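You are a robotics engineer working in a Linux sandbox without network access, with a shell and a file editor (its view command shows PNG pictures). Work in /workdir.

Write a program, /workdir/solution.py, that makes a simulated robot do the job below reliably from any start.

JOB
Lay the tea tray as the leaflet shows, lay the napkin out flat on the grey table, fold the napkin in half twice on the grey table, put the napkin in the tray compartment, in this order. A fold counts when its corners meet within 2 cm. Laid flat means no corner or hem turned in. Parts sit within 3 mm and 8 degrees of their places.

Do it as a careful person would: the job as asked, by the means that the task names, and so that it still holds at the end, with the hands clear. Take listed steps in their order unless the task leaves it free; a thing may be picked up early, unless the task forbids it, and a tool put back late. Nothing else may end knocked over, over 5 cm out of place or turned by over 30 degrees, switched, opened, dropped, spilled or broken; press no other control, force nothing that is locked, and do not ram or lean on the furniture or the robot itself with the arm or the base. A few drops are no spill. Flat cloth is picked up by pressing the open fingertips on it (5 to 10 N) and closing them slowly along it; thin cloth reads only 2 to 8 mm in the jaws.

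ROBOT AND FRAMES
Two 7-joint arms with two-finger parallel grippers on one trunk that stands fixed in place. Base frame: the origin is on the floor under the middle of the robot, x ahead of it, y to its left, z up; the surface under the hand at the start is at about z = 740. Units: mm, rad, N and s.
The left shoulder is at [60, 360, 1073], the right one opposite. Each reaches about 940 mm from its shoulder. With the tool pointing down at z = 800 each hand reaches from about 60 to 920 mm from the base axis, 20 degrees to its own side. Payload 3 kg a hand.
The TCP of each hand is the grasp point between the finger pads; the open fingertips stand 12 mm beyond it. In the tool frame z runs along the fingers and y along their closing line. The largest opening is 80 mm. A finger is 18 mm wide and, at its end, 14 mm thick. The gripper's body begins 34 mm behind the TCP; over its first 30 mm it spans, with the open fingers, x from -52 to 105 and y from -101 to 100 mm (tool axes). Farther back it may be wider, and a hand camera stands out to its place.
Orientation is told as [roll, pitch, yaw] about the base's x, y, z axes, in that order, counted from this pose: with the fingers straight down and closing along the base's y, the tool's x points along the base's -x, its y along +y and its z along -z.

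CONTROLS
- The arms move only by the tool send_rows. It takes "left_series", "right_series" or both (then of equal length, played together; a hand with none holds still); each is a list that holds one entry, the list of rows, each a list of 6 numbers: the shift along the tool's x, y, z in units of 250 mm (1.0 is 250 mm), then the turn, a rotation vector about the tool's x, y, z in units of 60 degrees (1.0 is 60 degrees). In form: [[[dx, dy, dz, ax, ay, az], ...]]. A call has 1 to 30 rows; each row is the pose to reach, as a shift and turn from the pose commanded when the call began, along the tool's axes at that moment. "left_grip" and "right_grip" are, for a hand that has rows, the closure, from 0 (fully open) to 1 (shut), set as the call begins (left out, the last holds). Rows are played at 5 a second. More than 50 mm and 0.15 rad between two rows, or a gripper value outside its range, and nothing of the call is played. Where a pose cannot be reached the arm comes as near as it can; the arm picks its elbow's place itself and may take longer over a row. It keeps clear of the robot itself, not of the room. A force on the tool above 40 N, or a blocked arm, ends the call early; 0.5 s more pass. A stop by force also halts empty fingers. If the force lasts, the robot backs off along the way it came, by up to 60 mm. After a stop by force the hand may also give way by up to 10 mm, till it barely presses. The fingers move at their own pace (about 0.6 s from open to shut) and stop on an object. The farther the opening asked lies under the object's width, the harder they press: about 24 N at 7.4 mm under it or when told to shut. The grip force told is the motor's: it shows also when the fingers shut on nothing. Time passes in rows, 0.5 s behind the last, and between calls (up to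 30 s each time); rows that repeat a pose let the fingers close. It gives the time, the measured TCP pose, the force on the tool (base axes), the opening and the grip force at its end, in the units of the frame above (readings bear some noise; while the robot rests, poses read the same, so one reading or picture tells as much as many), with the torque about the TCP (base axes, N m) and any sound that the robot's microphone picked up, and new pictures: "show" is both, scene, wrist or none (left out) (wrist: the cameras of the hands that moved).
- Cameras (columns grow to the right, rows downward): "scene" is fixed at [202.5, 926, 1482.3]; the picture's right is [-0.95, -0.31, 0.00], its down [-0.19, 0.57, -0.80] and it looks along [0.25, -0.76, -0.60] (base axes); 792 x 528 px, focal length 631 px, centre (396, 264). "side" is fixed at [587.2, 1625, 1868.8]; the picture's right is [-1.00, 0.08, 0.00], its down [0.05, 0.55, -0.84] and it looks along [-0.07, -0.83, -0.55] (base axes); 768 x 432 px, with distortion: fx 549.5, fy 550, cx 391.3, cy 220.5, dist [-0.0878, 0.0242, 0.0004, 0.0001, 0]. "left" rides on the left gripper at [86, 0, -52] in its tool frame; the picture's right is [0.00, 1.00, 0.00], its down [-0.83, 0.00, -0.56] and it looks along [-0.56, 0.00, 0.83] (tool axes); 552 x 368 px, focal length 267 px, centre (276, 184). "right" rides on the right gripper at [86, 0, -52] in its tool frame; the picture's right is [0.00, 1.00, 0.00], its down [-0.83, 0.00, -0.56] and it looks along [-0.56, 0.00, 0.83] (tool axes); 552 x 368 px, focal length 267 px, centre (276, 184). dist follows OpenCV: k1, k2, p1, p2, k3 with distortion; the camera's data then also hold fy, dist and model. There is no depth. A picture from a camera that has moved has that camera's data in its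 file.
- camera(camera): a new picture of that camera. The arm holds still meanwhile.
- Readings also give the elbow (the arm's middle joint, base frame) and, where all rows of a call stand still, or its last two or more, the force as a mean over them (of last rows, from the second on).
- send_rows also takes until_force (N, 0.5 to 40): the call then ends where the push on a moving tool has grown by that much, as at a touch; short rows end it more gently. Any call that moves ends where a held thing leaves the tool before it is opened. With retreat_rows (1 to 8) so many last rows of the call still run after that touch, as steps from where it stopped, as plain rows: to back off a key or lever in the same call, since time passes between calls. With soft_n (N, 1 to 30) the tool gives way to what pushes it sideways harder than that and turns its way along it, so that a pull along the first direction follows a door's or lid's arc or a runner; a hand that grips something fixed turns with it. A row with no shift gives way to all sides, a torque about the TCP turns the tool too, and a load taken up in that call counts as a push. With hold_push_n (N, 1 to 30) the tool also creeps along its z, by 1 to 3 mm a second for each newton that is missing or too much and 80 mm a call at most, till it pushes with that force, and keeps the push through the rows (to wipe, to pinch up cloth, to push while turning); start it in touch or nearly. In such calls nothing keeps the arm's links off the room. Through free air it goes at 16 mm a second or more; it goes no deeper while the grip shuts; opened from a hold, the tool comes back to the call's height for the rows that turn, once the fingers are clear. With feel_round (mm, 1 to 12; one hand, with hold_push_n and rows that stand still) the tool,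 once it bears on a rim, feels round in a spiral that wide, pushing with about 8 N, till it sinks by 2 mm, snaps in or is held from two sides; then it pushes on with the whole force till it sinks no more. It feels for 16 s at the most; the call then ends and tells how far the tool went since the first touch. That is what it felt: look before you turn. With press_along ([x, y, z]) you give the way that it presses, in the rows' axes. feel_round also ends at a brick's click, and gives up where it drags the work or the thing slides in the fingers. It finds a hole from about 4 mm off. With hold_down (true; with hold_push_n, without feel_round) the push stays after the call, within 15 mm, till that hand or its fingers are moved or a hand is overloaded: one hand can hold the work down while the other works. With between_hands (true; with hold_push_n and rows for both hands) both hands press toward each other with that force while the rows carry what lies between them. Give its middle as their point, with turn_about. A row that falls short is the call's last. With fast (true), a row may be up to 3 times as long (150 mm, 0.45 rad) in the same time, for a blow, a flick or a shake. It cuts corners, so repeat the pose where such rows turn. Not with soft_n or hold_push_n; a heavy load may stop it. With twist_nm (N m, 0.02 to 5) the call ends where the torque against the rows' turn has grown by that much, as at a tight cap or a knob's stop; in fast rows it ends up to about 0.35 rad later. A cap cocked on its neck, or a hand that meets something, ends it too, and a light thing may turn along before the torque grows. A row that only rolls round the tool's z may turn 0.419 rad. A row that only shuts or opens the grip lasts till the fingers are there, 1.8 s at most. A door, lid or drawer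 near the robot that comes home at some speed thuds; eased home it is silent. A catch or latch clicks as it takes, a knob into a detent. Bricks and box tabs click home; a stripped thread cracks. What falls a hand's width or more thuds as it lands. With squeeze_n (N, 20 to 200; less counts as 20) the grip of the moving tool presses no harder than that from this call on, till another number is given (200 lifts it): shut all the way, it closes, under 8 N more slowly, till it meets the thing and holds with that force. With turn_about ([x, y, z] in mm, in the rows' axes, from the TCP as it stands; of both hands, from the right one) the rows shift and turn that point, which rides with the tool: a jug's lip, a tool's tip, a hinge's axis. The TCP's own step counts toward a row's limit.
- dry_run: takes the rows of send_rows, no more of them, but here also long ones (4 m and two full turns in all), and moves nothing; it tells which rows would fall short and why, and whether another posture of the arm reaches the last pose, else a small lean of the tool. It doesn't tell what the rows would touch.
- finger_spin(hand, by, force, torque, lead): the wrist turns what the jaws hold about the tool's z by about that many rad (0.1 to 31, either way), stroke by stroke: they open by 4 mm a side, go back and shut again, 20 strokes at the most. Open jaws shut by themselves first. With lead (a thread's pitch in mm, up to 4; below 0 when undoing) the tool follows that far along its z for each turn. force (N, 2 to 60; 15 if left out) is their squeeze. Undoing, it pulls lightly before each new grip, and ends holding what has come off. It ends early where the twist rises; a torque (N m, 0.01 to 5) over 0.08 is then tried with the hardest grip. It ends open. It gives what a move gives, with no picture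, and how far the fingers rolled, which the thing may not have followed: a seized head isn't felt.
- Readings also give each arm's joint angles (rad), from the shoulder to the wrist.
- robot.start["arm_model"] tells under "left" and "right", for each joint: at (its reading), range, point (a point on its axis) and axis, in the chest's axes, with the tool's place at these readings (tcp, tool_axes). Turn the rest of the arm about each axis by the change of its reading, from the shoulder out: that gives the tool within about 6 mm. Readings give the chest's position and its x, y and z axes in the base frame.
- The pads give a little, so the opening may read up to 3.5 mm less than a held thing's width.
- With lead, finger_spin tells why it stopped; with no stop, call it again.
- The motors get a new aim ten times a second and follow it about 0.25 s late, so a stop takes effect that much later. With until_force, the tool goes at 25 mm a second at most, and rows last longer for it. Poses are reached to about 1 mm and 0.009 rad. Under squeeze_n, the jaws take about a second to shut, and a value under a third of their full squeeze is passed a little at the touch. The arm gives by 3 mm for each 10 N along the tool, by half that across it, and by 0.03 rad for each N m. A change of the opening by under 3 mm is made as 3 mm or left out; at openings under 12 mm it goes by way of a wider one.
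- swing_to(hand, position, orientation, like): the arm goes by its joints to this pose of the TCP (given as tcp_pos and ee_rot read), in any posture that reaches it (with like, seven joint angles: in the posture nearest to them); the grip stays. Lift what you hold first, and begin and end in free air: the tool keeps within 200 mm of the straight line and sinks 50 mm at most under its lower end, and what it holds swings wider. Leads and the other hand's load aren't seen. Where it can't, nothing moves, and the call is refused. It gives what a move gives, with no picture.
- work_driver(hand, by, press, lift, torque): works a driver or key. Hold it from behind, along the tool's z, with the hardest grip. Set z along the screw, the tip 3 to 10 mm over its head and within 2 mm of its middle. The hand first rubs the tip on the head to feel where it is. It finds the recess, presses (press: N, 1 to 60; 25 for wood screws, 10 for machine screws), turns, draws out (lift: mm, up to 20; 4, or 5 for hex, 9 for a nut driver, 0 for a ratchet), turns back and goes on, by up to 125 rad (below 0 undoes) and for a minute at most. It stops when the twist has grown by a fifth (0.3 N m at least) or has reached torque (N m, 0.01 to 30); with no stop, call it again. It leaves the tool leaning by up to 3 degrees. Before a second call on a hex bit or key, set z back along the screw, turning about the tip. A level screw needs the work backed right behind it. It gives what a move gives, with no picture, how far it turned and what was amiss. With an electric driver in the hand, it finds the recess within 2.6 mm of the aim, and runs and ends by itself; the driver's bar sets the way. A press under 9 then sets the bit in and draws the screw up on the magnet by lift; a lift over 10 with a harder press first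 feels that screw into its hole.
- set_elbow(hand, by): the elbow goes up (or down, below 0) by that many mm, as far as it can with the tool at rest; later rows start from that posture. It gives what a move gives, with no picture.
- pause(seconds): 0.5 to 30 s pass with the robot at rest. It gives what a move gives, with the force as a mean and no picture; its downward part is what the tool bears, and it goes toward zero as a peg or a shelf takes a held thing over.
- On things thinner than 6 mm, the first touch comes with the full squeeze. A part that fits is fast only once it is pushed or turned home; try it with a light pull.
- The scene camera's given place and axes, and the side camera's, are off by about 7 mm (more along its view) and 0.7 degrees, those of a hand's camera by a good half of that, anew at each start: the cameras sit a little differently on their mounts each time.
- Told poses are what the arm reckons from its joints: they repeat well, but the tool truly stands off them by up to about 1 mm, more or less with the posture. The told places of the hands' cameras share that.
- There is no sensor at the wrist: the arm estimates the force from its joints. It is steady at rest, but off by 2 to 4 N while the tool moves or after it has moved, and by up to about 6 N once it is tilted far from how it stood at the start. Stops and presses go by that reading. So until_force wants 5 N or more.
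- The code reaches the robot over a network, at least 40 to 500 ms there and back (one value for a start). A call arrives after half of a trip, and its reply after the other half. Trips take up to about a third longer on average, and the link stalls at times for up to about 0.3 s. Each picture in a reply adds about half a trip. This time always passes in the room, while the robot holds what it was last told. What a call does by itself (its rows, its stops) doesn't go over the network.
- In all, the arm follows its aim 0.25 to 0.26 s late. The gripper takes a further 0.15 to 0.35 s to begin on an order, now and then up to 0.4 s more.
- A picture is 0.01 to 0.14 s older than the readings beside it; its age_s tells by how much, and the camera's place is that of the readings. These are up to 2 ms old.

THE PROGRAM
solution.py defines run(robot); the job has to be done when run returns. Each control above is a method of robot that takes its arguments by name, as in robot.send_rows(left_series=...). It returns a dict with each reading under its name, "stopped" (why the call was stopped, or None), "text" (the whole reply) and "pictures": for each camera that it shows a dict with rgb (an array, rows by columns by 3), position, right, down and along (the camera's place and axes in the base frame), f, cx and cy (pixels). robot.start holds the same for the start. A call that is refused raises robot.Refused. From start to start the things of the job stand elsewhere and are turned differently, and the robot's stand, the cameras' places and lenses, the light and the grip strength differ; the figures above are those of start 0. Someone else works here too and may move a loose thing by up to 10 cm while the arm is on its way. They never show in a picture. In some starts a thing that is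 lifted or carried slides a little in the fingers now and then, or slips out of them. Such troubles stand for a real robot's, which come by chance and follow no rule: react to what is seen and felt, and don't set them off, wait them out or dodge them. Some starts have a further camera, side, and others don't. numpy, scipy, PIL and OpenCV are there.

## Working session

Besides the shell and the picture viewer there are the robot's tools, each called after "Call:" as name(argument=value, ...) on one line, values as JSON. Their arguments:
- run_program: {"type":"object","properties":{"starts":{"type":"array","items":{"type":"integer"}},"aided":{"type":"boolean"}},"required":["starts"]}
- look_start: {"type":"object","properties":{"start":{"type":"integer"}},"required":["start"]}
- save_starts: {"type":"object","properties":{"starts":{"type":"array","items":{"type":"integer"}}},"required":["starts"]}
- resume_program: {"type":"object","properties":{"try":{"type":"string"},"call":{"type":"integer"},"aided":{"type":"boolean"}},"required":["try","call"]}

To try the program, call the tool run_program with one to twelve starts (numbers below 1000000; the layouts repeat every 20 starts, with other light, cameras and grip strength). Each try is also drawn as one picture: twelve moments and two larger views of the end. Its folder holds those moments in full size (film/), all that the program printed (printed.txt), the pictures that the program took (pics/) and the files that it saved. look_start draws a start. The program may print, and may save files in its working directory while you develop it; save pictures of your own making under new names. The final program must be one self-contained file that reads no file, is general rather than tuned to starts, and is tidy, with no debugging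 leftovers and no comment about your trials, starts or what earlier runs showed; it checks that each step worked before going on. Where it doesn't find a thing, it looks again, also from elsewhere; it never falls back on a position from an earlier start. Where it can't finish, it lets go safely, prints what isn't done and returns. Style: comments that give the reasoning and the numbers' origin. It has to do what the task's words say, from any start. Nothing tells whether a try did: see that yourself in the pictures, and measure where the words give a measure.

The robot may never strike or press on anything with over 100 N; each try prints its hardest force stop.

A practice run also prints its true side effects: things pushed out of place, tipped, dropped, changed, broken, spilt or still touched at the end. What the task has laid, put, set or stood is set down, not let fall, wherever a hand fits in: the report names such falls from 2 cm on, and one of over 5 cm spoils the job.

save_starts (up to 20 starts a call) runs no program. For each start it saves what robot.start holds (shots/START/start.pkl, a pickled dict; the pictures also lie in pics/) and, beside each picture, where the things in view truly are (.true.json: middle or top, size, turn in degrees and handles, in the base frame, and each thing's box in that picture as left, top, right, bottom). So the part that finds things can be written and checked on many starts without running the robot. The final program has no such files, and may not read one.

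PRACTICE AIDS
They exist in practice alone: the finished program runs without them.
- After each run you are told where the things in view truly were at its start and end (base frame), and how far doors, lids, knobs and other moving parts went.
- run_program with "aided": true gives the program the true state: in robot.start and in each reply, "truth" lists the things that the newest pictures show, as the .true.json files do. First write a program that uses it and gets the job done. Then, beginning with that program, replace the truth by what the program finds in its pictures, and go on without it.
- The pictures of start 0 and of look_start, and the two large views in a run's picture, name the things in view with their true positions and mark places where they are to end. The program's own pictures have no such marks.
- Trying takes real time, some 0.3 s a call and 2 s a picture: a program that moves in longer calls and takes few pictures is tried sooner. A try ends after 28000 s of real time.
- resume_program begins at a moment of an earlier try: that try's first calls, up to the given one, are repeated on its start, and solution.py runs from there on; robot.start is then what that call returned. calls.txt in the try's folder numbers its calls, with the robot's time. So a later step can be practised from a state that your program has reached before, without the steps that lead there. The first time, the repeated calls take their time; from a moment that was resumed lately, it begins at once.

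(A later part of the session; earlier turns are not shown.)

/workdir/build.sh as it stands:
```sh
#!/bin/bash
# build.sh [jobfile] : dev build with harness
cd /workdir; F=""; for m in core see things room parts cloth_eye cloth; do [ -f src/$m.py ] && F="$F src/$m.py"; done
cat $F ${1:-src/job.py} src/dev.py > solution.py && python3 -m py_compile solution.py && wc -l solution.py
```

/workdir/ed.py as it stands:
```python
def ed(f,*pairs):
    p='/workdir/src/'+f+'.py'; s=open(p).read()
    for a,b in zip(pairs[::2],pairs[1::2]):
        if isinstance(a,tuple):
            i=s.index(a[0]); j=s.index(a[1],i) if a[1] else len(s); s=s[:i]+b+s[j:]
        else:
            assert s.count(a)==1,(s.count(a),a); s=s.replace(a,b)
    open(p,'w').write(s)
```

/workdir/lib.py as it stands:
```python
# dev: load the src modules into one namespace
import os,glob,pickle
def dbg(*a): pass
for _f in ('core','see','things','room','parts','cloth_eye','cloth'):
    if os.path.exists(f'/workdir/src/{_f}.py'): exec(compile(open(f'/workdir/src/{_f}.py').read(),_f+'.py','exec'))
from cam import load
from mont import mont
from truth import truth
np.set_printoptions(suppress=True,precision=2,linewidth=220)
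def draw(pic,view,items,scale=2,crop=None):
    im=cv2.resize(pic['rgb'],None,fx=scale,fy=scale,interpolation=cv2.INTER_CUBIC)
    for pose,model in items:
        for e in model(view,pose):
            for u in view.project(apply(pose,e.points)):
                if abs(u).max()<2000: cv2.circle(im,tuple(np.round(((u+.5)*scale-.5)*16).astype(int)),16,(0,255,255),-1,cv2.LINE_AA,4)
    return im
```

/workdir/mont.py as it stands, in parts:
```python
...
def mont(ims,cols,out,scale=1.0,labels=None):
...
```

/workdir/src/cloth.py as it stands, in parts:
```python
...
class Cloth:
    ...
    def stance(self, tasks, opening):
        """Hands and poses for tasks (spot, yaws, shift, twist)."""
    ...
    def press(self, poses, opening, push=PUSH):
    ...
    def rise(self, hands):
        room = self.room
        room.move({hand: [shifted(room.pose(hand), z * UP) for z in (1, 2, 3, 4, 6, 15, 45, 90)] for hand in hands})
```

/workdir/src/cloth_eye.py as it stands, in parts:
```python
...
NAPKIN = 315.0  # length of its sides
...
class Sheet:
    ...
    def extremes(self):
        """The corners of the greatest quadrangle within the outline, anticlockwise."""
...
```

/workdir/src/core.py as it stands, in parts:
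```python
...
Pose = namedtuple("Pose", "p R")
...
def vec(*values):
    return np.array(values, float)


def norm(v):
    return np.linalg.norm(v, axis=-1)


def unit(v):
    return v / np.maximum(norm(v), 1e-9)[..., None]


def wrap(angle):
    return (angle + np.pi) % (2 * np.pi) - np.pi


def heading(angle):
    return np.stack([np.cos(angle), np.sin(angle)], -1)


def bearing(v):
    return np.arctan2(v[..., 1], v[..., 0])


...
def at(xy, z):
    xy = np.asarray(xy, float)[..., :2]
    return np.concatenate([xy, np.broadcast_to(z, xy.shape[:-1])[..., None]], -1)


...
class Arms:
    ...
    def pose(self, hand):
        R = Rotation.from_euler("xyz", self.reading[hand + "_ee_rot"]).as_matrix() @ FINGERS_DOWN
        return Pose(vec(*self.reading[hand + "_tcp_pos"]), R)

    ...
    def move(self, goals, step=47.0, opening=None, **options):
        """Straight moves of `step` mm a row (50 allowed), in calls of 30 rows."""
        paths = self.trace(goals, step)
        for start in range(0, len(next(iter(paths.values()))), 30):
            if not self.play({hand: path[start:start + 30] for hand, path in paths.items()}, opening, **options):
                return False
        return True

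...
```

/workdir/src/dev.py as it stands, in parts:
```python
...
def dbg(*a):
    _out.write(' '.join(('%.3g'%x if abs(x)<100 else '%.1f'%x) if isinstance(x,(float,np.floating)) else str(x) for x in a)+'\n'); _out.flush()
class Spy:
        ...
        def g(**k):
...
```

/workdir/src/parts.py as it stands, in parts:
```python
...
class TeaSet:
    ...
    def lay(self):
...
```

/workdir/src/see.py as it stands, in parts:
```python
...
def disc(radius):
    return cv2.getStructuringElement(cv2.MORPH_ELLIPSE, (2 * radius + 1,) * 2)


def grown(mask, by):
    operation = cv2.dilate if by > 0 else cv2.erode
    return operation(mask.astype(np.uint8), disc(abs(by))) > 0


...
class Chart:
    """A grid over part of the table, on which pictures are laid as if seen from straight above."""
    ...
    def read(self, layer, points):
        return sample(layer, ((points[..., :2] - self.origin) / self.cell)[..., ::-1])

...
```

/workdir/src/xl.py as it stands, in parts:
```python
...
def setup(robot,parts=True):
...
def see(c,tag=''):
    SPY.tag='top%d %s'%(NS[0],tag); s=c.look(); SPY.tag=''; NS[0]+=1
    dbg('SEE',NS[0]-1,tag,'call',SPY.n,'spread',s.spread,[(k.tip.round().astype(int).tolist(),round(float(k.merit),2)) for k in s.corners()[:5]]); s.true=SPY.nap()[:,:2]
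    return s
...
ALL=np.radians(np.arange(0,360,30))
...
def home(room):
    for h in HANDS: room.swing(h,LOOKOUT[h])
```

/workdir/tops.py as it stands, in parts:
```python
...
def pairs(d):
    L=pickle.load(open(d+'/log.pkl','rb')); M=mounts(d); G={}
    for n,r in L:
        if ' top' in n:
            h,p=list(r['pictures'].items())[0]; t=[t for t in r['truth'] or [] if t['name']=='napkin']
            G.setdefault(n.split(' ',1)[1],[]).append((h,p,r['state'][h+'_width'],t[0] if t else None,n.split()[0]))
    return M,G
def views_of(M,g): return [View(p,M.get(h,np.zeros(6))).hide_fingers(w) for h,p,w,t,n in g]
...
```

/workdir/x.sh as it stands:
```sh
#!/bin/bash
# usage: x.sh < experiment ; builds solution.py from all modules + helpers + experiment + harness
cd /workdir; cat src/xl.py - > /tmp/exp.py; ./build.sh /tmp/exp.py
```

View /workdir/v/a.jpg

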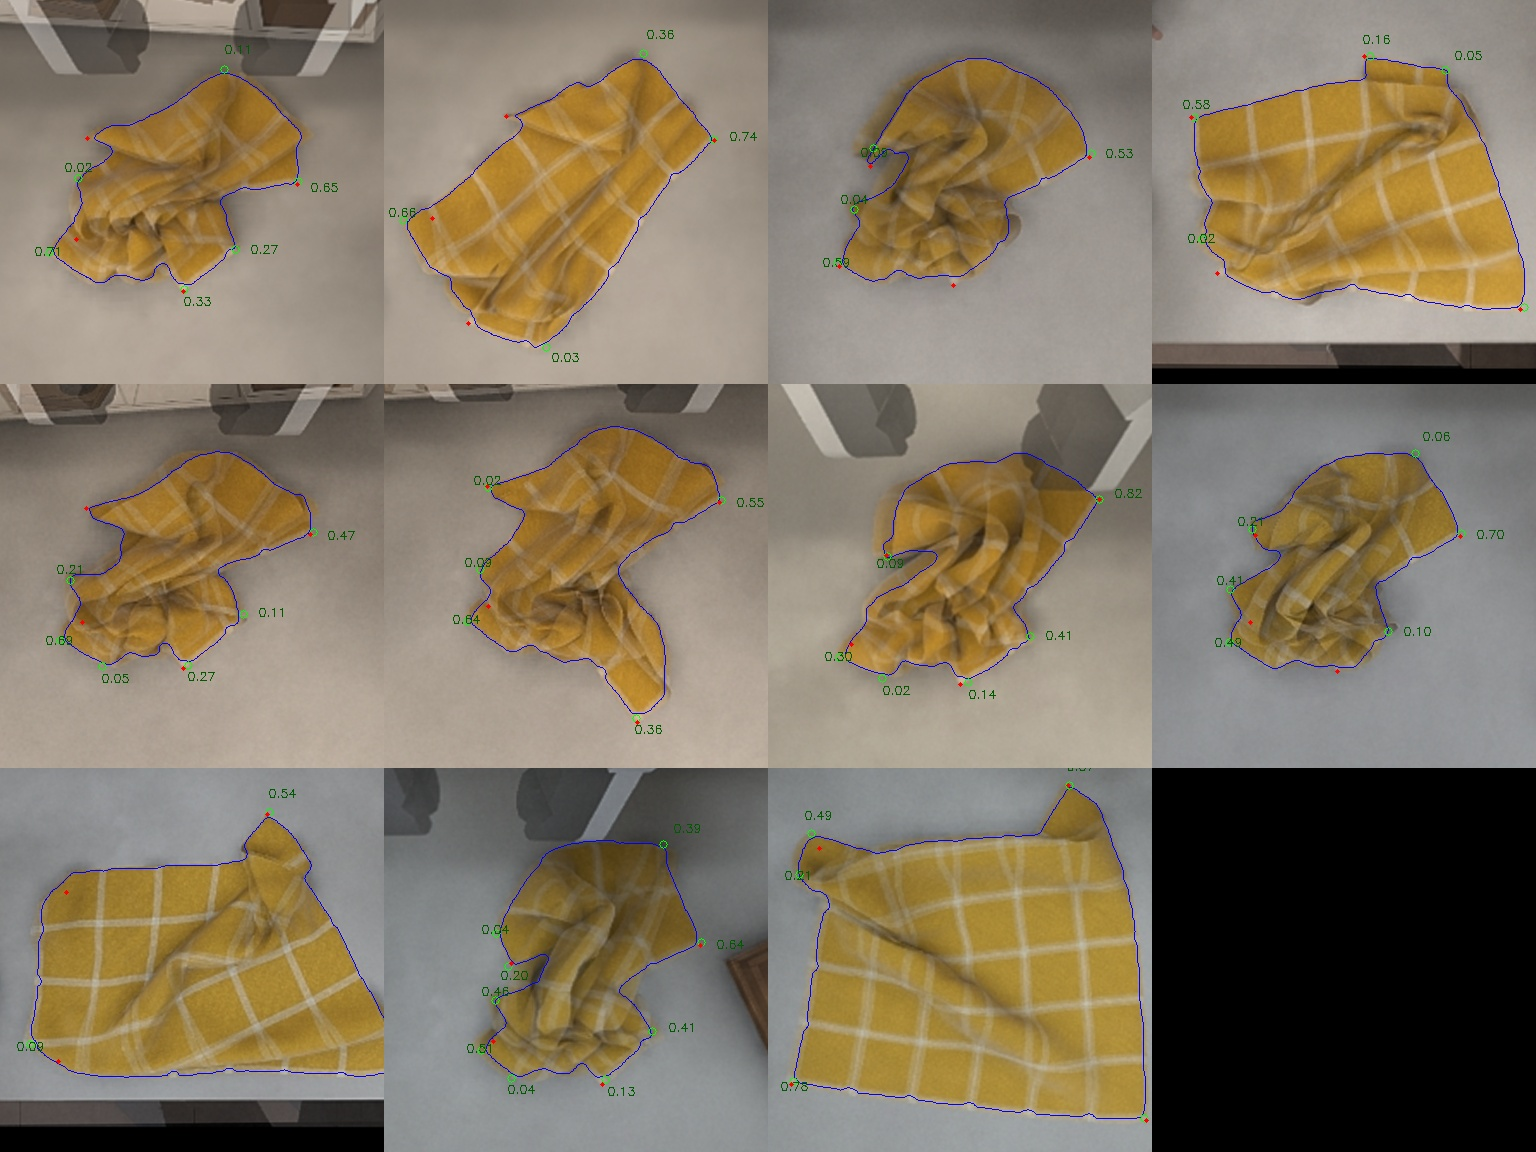

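```bash
cd /workdir; cat > /tmp/t12.py <<'E'
__name__='x'; exec(open('/workdir/tops.py').read())
ims=[]
for d,k in (('026_start2',5),('026_start4',2),('026_start14',5),('026_start17',6),('026_start13',4),('026_start18',1)):
    M,G=pairs('/workdir/runs/'+d); g=list(G.values())[k]; V=views_of(M,g); t=g[0][3]; mid=vec(*t['corners']).mean(0)[:2]
    ch=Chart(mid,vec(250,250),1.); v=V[1]
    s=np.nan_to_num(ch.lay(v,v.saturation,741)); h=np.nan_to_num(ch.lay(v,v.hue,741))
    im=np.zeros(s.shape+(3,),np.uint8)
    for th,c in ((.04,(0,0,120)),(.08,(0,120,200)),(.12,(0,220,0)),(.16,(255,255,0)),(.2,(255,120,0)),(.3,(200,0,0)),(.5,(90,0,0))): im[s>th]=c
    im[(s>.08)&((h<.55)|(h>.95))]=(255,255,255)
    ims.append(np.ascontiguousarray(im[::-1,::-1][:500,:500]))
mont(ims,3,'/workdir/v/a.jpg',1,['']*len(ims))
E
python3 /tmp/t12.py
```

```text
(no output)
```

View /workdir/v/a.jpg

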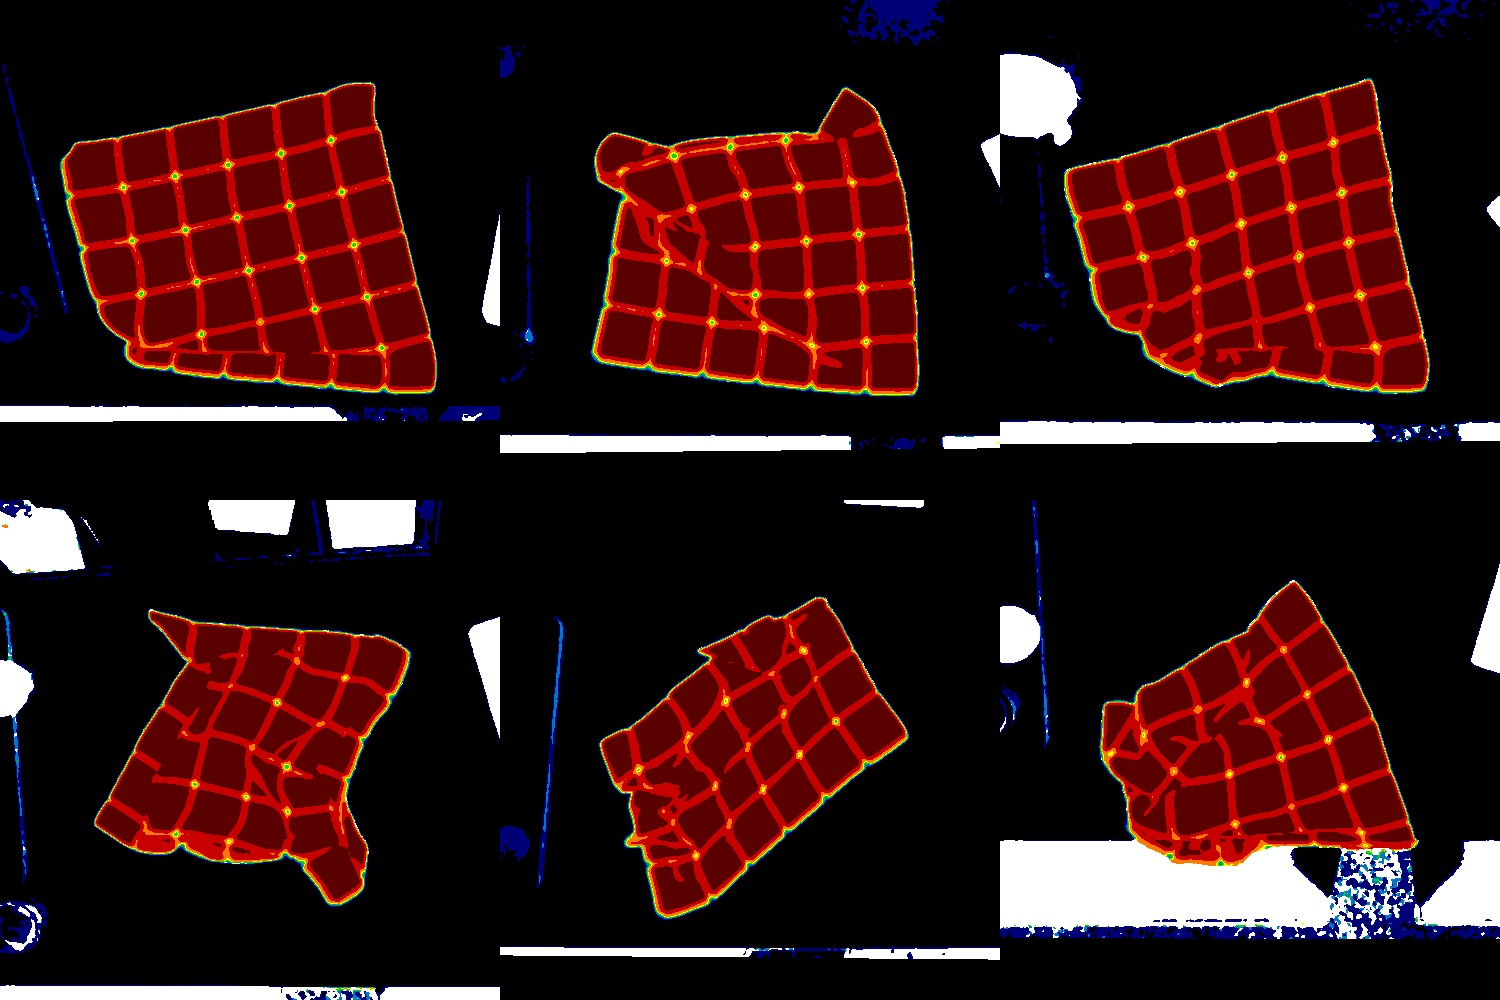

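```bash
cd /workdir; python3 - <<'E'
from ed import ed
ed('see',('        low, high, least = {','\n\n# ------'),'''        low, high, least = {"clay": (-0.2, 0.32, 0.28), "wood": (0.32, 0.55, 0.27), "yellow": (0.55, 0.95, 0.3)}[name]
        tinted = self.clear & (self.hue > low) & (self.hue < high)
        mask = tinted & (self.saturation > least)
        if name == "yellow":  # where two pale stripes cross, the napkin's saturation is down to 0.12
            mask |= tinted & grown(mask, 6) & (self.saturation > np.maximum(0.35 * cv2.dilate(self.saturation, disc(2)), 0.07))
        return mask
''')
ed('cloth_eye','> 0.9, 4), -4)','> 0.9, 7), -7)')
E
cat >> src/xl.py <<'E'
DIAG=heading(np.pi/4+np.arange(4)*np.pi/2)
def handles(s):
    Q=s.extremes(); T=np.array([q.tip for q in Q]); m=T.mean(0)
    k=max(range(4),key=lambda k:np.sum((np.roll(T,-k,0)-m)*DIAG))
    return Q[k:]+Q[:k]
def foothold(s,tip,depth=11):
    P=s.chart.points[ndimage.distance_transform_edt(s.mask)>depth]
    return P[norm(P-tip).argmin()]
def spread_step(c,s,tried):
    Q=handles(s); T=np.array([q.tip for q in Q]); G=c.middle+DIAG*NAPKIN/2**.5
    out=bearing(T-s.middle); D=G-T
    way=heading(out+np.clip(wrap(bearing(D)-out),-1.0,1.0)); E=way*np.clip(np.sum(D*way,1),0,80)[:,None]
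    opts=[]
    for ks in [(k,) for k in range(4)]+list(itertools.combinations(range(4),2)):
        e=E[list(ks)].copy(); gain=0.4*norm(e).sum()
        if len(ks)==2:
            i,j=ks; now=norm(T[j]-T[i]); full=norm(G[j]-G[i]); u=unit(T[j]+e[1]-T[i]-e[0]); then=norm(T[j]+e[1]-T[i]-e[0])
            want=min(max(then,now+30),now+110,full+6)
            mid=(e[0]+e[1])@u/2; aim=(D[i]+D[j])@u/2; slide=np.clip(aim-mid,-abs(want-then)/2,abs(want-then)/2)
            e+=u*(slide+vec(-.5,.5)*(want-then))[:,None]; gain+=want-now
        opts.append((gain*0.35**tried.get(ks,0),ks,e))
    for gain,ks,e in sorted(opts,key=first,reverse=True):
        tasks=[(foothold(s,T[k]),ALL,d,np.clip(wrap(bearing(-DIAG[k])-bearing(Q[k].inward)),-1,1)*min(1,norm(d)/60)) for k,d in zip(ks,e)]
        P=c.stance(tasks,0)
        if P: break
    dbg('PULL',ks,gain,e.round().tolist()); 
    for k in tried: tried[k]*=0.6
    tried[ks]=tried.get(ks,0)+1
    c.press({h:p[0] for h,p in P.items()},0,6); r=c.room
    r.move({h:Pose(at(p[-1].p,r.pose(h).p[2]),p[-1].R) for h,p in P.items()},step=12,hold_push_n=6)
    c.rise(P)
E
./x.sh <<'E'
def run(robot):
    room,c=setup(robot); home(room); tried={}
    for it in range(7):
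        spread_step(c,see(c),tried)
    see(c)
E
```

```text
1588 solution.py
```

Call:
run_program(starts=[2,4,13,14,17,18], aided=true)

```text
start 2: the program ran to its end; ended at 205 s after 101 calls; force stops 1, the hardest at 40 N; side effects: none; picture: runs/028_start2/film.png
truly, at the start (base frame, mm): tea tray middle [515.0, -254.0, 752.0], turned 79.0 degrees; clay teapot middle [615.0, 443.0, 779.0], turned 145.0 degrees; tea infuser middle [436.0, 505.0, 773.0], turned -90.0 degrees; teapot lid middle [485.0, 409.0, 763.0], turned -137.0 degrees; cup saucer middle [383.0, 351.0, 756.0], turned -161.0 degrees; tea cup middle [361.0, 426.0, 769.0], turned -144.0 degrees; napkin middle [503.0, 99.0, 762.0], its own corners [[417.0, 90.0, 741.0], [461.0, 169.0, 741.0], [540.0, 165.0, 741.0], [539.0, -22.0, 741.0]], 25% lying open; grey table top [635.0, 58.0, 740.0], turned 90.0 degrees; tray compartment top [569.0, -265.0, 748.0], turned 79.0 degrees; leaflet middle [841.0, 131.0, 873.0], turned -86.0 degrees; white parts board middle [483.0, 425.0, 744.0], turned -76.0 degrees
truly, at the end (base frame, mm): tea tray middle [515.0, -254.0, 752.0], turned 79.0 degrees; clay teapot middle [615.0, 443.0, 779.0], turned 145.0 degrees; tea infuser middle [436.0, 505.0, 773.0], turned -90.0 degrees; teapot lid middle [485.0, 409.0, 763.0], turned -137.0 degrees; cup saucer middle [383.0, 351.0, 756.0], turned -161.0 degrees; tea cup middle [361.0, 426.0, 769.0], turned -144.0 degrees; napkin middle [485.0, 102.0, 743.0], its own corners [[320.0, -46.0, 741.0], [375.0, 252.0, 741.0], [643.0, 256.0, 752.0], [640.0, -56.0, 741.0]], 90% lying open; grey table top [635.0, 58.0, 740.0], turned 90.0 degrees; tray compartment top [569.0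, -265.0, 748.0], turned 79.0 degrees; leaflet middle [841.0, 131.0, 873.0], turned -86.0 degrees; white parts board middle [483.0, 425.0, 744.0], turned -76.0 degrees

start 4: the program ran to its end; ended at 52 s after 25 calls; force stops 0; side effects: none; picture: runs/028_start4/film.png
truly, at the start (base frame, mm): tea tray middle [487.0, -267.0, 752.0], turned -155.0 degrees; clay teapot middle [574.0, 445.0, 779.0], turned -70.0 degrees; tea infuser middle [434.0, 510.0, 773.0], turned -89.0 degrees; teapot lid middle [435.0, 426.0, 763.0], turned -89.0 degrees; cup saucer middle [319.0, 388.0, 756.0], turned 29.0 degrees; tea cup middle [351.0, 514.0, 769.0], turned -89.0 degrees; napkin middle [508.0, 66.0, 761.0], its own corners [[414.0, 42.0, 741.0], [453.0, 141.0, 741.0], [524.0, 125.0, 743.0], [541.0, -47.0, 741.0]], 28% lying open; grey table top [585.0, 58.0, 740.0], turned 90.0 degrees; tray compartment top [464.0, -217.0, 748.0], turned -155.0 degrees; leaflet middle [809.0, 93.0, 873.0], turned -90.0 degrees
truly, at the end (base frame, mm): tea tray middle [487.0, -267.0, 752.0], turned -155.0 degrees; clay teapot middle [574.0, 445.0, 779.0], turned -70.0 degrees; tea infuser middle [434.0, 510.0, 773.0], turned -89.0 degrees; teapot lid middle [435.0, 426.0, 763.0], turned -89.0 degrees; cup saucer middle [319.0, 388.0, 756.0], turned 29.0 degrees; tea cup middle [351.0, 514.0, 769.0], turned -89.0 degrees; napkin middle [493.0, 84.0, 755.0], its own corners [[390.0, 80.0, 741.0], [381.0, 197.0, 741.0], [539.0, 156.0, 743.0], [542.0, -48.0, 741.0]], 39% lying open; grey table top [585.0, 58.0, 740.0], turned 90.0 degrees; tray compartment top [464.0, -217.0, 748.0], turned -155.0 degrees; leaflet middle [809.0, 93.0, 873.0], turned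 -90.0 degrees; white parts board middle [449.0, 469.0, 744.0], turned -89.0 degrees
not get to its goal")
<run_path>.Failed: the left hand does not get to its goal

start 13: the program ran to its end; ended at 215 s after 102 calls; force stops 0; side effects: none; picture: runs/028_start13/film.png
truly, at the start (base frame, mm): tea tray middle [512.0, -479.0, 752.0], turned 5.0 degrees; clay teapot middle [593.0, 273.0, 776.0], turned 35.0 degrees; tea infuser middle [342.0, 188.0, 773.0], turned 162.0 degrees; teapot lid middle [436.0, 341.0, 761.0], turned -153.0 degrees; cup saucer middle [319.0, 268.0, 756.0], turned -97.0 degrees; tea cup middle [321.0, 371.0, 763.0], turned -172.0 degrees; napkin middle [526.0, -53.0, 757.0], its own corners [[439.0, -66.0, 741.0], [486.0, 32.0, 741.0], [578.0, 22.0, 747.0], [536.0, -169.0, 741.0]], 26% lying open; grey table top [585.0, -92.0, 740.0], turned 90.0 degrees; tray compartment top [516.0, -534.0, 748.0], turned 5.0 degrees; leaflet middle [770.0, -33.0, 873.0], turned -93.0 degrees; white parts board middle [435.0, 242.0, 744.0], turned -95.0 degrees
truly, at the end (base frame, mm): tea tray middle [512.0, -479.0, 752.0], turned 5.0 degrees; clay teapot middle [593.0, 273.0, 776.0], turned 35.0 degrees; tea infuser middle [342.0, 188.0, 773.0], turned 162.0 degrees; teapot lid middle [436.0, 341.0, 761.0], turned -153.0 degrees; cup saucer middle [319.0, 268.0, 756.0], turned -97.0 degrees; tea cup middle [321.0, 371.0, 763.0], turned -172.0 degrees; napkin middle [426.0, -82.0, 743.0], its own corners [[286.0, -170.0, 741.0], [317.0, 69.0, 741.0], [587.0, 78.0, 742.0], [573.0, -241.0, 741.0]], 83% lying open; grey table top [585.0, -92.0, 740.0], turned 90.0 degrees; tray compartment top [516.0, -534.0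, 748.0], turned 5.0 degrees; leaflet middle [770.0, -33.0, 873.0], turned -93.0 degrees; white parts board middle [435.0, 242.0, 744.0], turned -95.0 degrees

start 14: the program ran to its end; ended at 207 s after 105 calls; force stops 1, the hardest at 40 N; side effects: none; picture: runs/028_start14/film.png
truly, at the start (base frame, mm): tea tray middle [461.0, -254.0, 752.0], turned -140.0 degrees; clay teapot middle [557.0, 378.0, 776.0], turned 45.0 degrees; tea infuser middle [435.0, 451.0, 773.0], turned -4.0 degrees; teapot lid middle [304.0, 462.0, 763.0], turned -14.0 degrees; cup saucer middle [357.0, 383.0, 756.0], turned 85.0 degrees; tea cup middle [306.0, 591.0, 762.0], turned 98.0 degrees; napkin middle [465.0, 148.0, 761.0], its own corners [[376.0, 139.0, 741.0], [393.0, 242.0, 741.0], [484.0, 214.0, 741.0], [492.0, 15.0, 741.0]], 28% lying open; grey table top [585.0, 108.0, 740.0], turned 90.0 degrees; tray compartment top [426.0, -212.0, 748.0], turned -140.0 degrees; leaflet middle [822.0, 89.0, 873.0], turned -90.0 degrees; white parts board middle [437.0, 476.0, 744.0], turned -86.0 degrees
truly, at the end (base frame, mm): tea tray middle [461.0, -254.0, 752.0], turned -140.0 degrees; clay teapot middle [557.0, 378.0, 776.0], turned 45.0 degrees; tea infuser middle [435.0, 451.0, 773.0], turned -4.0 degrees; teapot lid middle [304.0, 462.0, 763.0], turned -14.0 degrees; cup saucer middle [357.0, 383.0, 756.0], turned 85.0 degrees; tea cup middle [306.0, 591.0, 762.0], turned 98.0 degrees; napkin middle [436.0, 160.0, 741.0], its own corners [[273.0, -3.0, 741.0], [278.0, 316.0, 741.0], [601.0, 324.0, 743.0], [590.0, 7.0, 741.0]], 95% lying open; grey table top [585.0, 108.0, 740.0], turned 90.0 degrees; tray compartment top [426.0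, -212.0, 748.0], turned -140.0 degrees; leaflet middle [822.0, 89.0, 873.0], turned -90.0 degrees; white parts board middle [437.0, 476.0, 744.0], turned -86.0 degrees

start 17: the program ran to its end; ended at 208 s after 100 calls; force stops 0; side effects: none; picture: runs/028_start17/film.png
truly, at the start (base frame, mm): tea tray middle [471.0, -337.0, 752.0], turned -73.0 degrees; clay teapot middle [577.0, 449.0, 779.0], turned 123.0 degrees; tea infuser middle [450.0, 445.0, 773.0], turned 44.0 degrees; teapot lid middle [533.0, 282.0, 763.0], turned 82.0 degrees; cup saucer middle [298.0, 273.0, 748.0], turned 162.0 degrees; tea cup middle [340.0, 421.0, 769.0], turned -66.0 degrees; napkin middle [511.0, 36.0, 759.0], its own corners [[425.0, 22.0, 741.0], [467.0, 114.0, 741.0], [571.0, 110.0, 741.0], [547.0, -93.0, 741.0]], 25% lying open; grey table top [585.0, 8.0, 740.0], turned 90.0 degrees; tray compartment top [419.0, -353.0, 748.0], turned -73.0 degrees; leaflet middle [752.0, 77.0, 873.0], turned -86.0 degrees; white parts board middle [470.0, 365.0, 744.0], turned -86.0 degrees
truly, at the end (base frame, mm): tea tray middle [471.0, -337.0, 752.0], turned -73.0 degrees; clay teapot middle [577.0, 449.0, 779.0], turned 123.0 degrees; tea infuser middle [450.0, 445.0, 773.0], turned 44.0 degrees; teapot lid middle [533.0, 282.0, 763.0], turned 82.0 degrees; cup saucer middle [298.0, 273.0, 748.0], turned 162.0 degrees; tea cup middle [340.0, 421.0, 769.0], turned -66.0 degrees; napkin middle [405.0, 29.0, 743.0], its own corners [[254.0, -67.0, 741.0], [304.0, 187.0, 741.0], [569.0, 183.0, 742.0], [543.0, -124.0, 741.0]], 79% lying open; grey table top [585.0, 8.0, 740.0], turned 90.0 degrees; tray compartment top [419.0, -353.0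, 748.0], turned -73.0 degrees; leaflet middle [752.0, 77.0, 873.0], turned -86.0 degrees; white parts board middle [470.0, 365.0, 744.0], turned -86.0 degrees

start 18: the program ran to its end; ended at 210 s after 97 calls; force stops 0; side effects: none; picture: runs/028_start18/film.png
truly, at the start (base frame, mm): tea tray middle [530.0, -303.0, 752.0], turned 163.0 degrees; clay teapot middle [626.0, 449.0, 779.0], turned -149.0 degrees; tea infuser middle [468.0, 487.0, 773.0], turned -1.0 degrees; teapot lid middle [492.0, 337.0, 763.0], turned 88.0 degrees; cup saucer middle [415.0, 356.0, 756.0], turned -87.0 degrees; tea cup middle [337.0, 418.0, 763.0], turned -44.0 degrees; napkin middle [519.0, 101.0, 761.0], its own corners [[427.0, 98.0, 741.0], [463.0, 197.0, 741.0], [544.0, 165.0, 741.0], [595.0, -29.0, 741.0]], 28% lying open; grey table top [635.0, 58.0, 740.0], turned 90.0 degrees; tray compartment top [546.0, -250.0, 748.0], turned 163.0 degrees; leaflet middle [842.0, 113.0, 873.0], turned -84.0 degrees; white parts board middle [510.0, 406.0, 744.0], turned -87.0 degrees
truly, at the end (base frame, mm): tea tray middle [530.0, -303.0, 752.0], turned 163.0 degrees; clay teapot middle [626.0, 449.0, 779.0], turned -149.0 degrees; tea infuser middle [468.0, 487.0, 773.0], turned -1.0 degrees; teapot lid middle [492.0, 337.0, 763.0], turned 88.0 degrees; cup saucer middle [415.0, 356.0, 756.0], turned -87.0 degrees; tea cup middle [337.0, 418.0, 763.0], turned -44.0 degrees; napkin middle [484.0, 95.0, 742.0], its own corners [[324.0, -51.0, 741.0], [355.0, 253.0, 741.0], [641.0, 259.0, 745.0], [641.0, -65.0, 741.0]], 90% lying open; grey table top [635.0, 58.0, 740.0], turned 90.0 degrees; tray compartment top [546.0, -250.0, 748.0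], turned 163.0 degrees; white parts board middle [510.0, 406.0, 744.0], turned -87.0 degrees; leaflet middle [842.0, 113.0, 873.0], turned -84.0 degrees
```

```bash
cd /workdir; python3 tops.py 028 "" "1:" 0.52; grep -hE "other arm|out of reach|REFUSED|NO CLEAR|Error|Failed:" runs/028*/out.txt | cut -c1-250 | head
```

```text
  #78 send_rows   L[313.4,102.2,930.9][-0.21,0.17,-1.55] w79.7 F[-0.6,-0.7,1.6] t159.3 stopped in row 4 (left hand): the arm was blocked (arm near the other arm); the commanded pose is now the measured one {'left hand out of reach, approached as far 
  #22 swing_to REFUSED it found no way there; nothing moved
NO CLEAR ROUTE 0.551 [np.float64(0.40947622832593006), np.float64(-0.37968987355612377), np.float64(-0.18259036106738408), np.float64(-0.18259036106738408), np.float64(-0.17720926222893355), np.float64(-0.17720926222893355), np.float64(-0.17966255378
  #23 send_rows   L[447.7,238.9,924.0][-0.0,0.37,-0.0] w79.6 F[0.3,-0.3,1.4] t50.5  {'left hand out of reach, approached as far as the arm can': 'row 7 (row 7: the arm would meet the other arm; short by 37.0 mm and 0.035 rad)'} rt73 
  #24 swing_to REFUSED it found no way there; nothing moved
  #25 send_rows   L[447.9,239.0,924.0][-0.0,0.37,-0.0] w79.6 F[0.3,-0.3,1.3] t52.1  {'left hand out of reach, approached as far as the arm can': 'row 2 (row 2: the arm would meet the other arm; short by 29.0 mm and 0.035 rad)'} rt75 
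<run_path>.Failed: the left hand does not get to its goal
```

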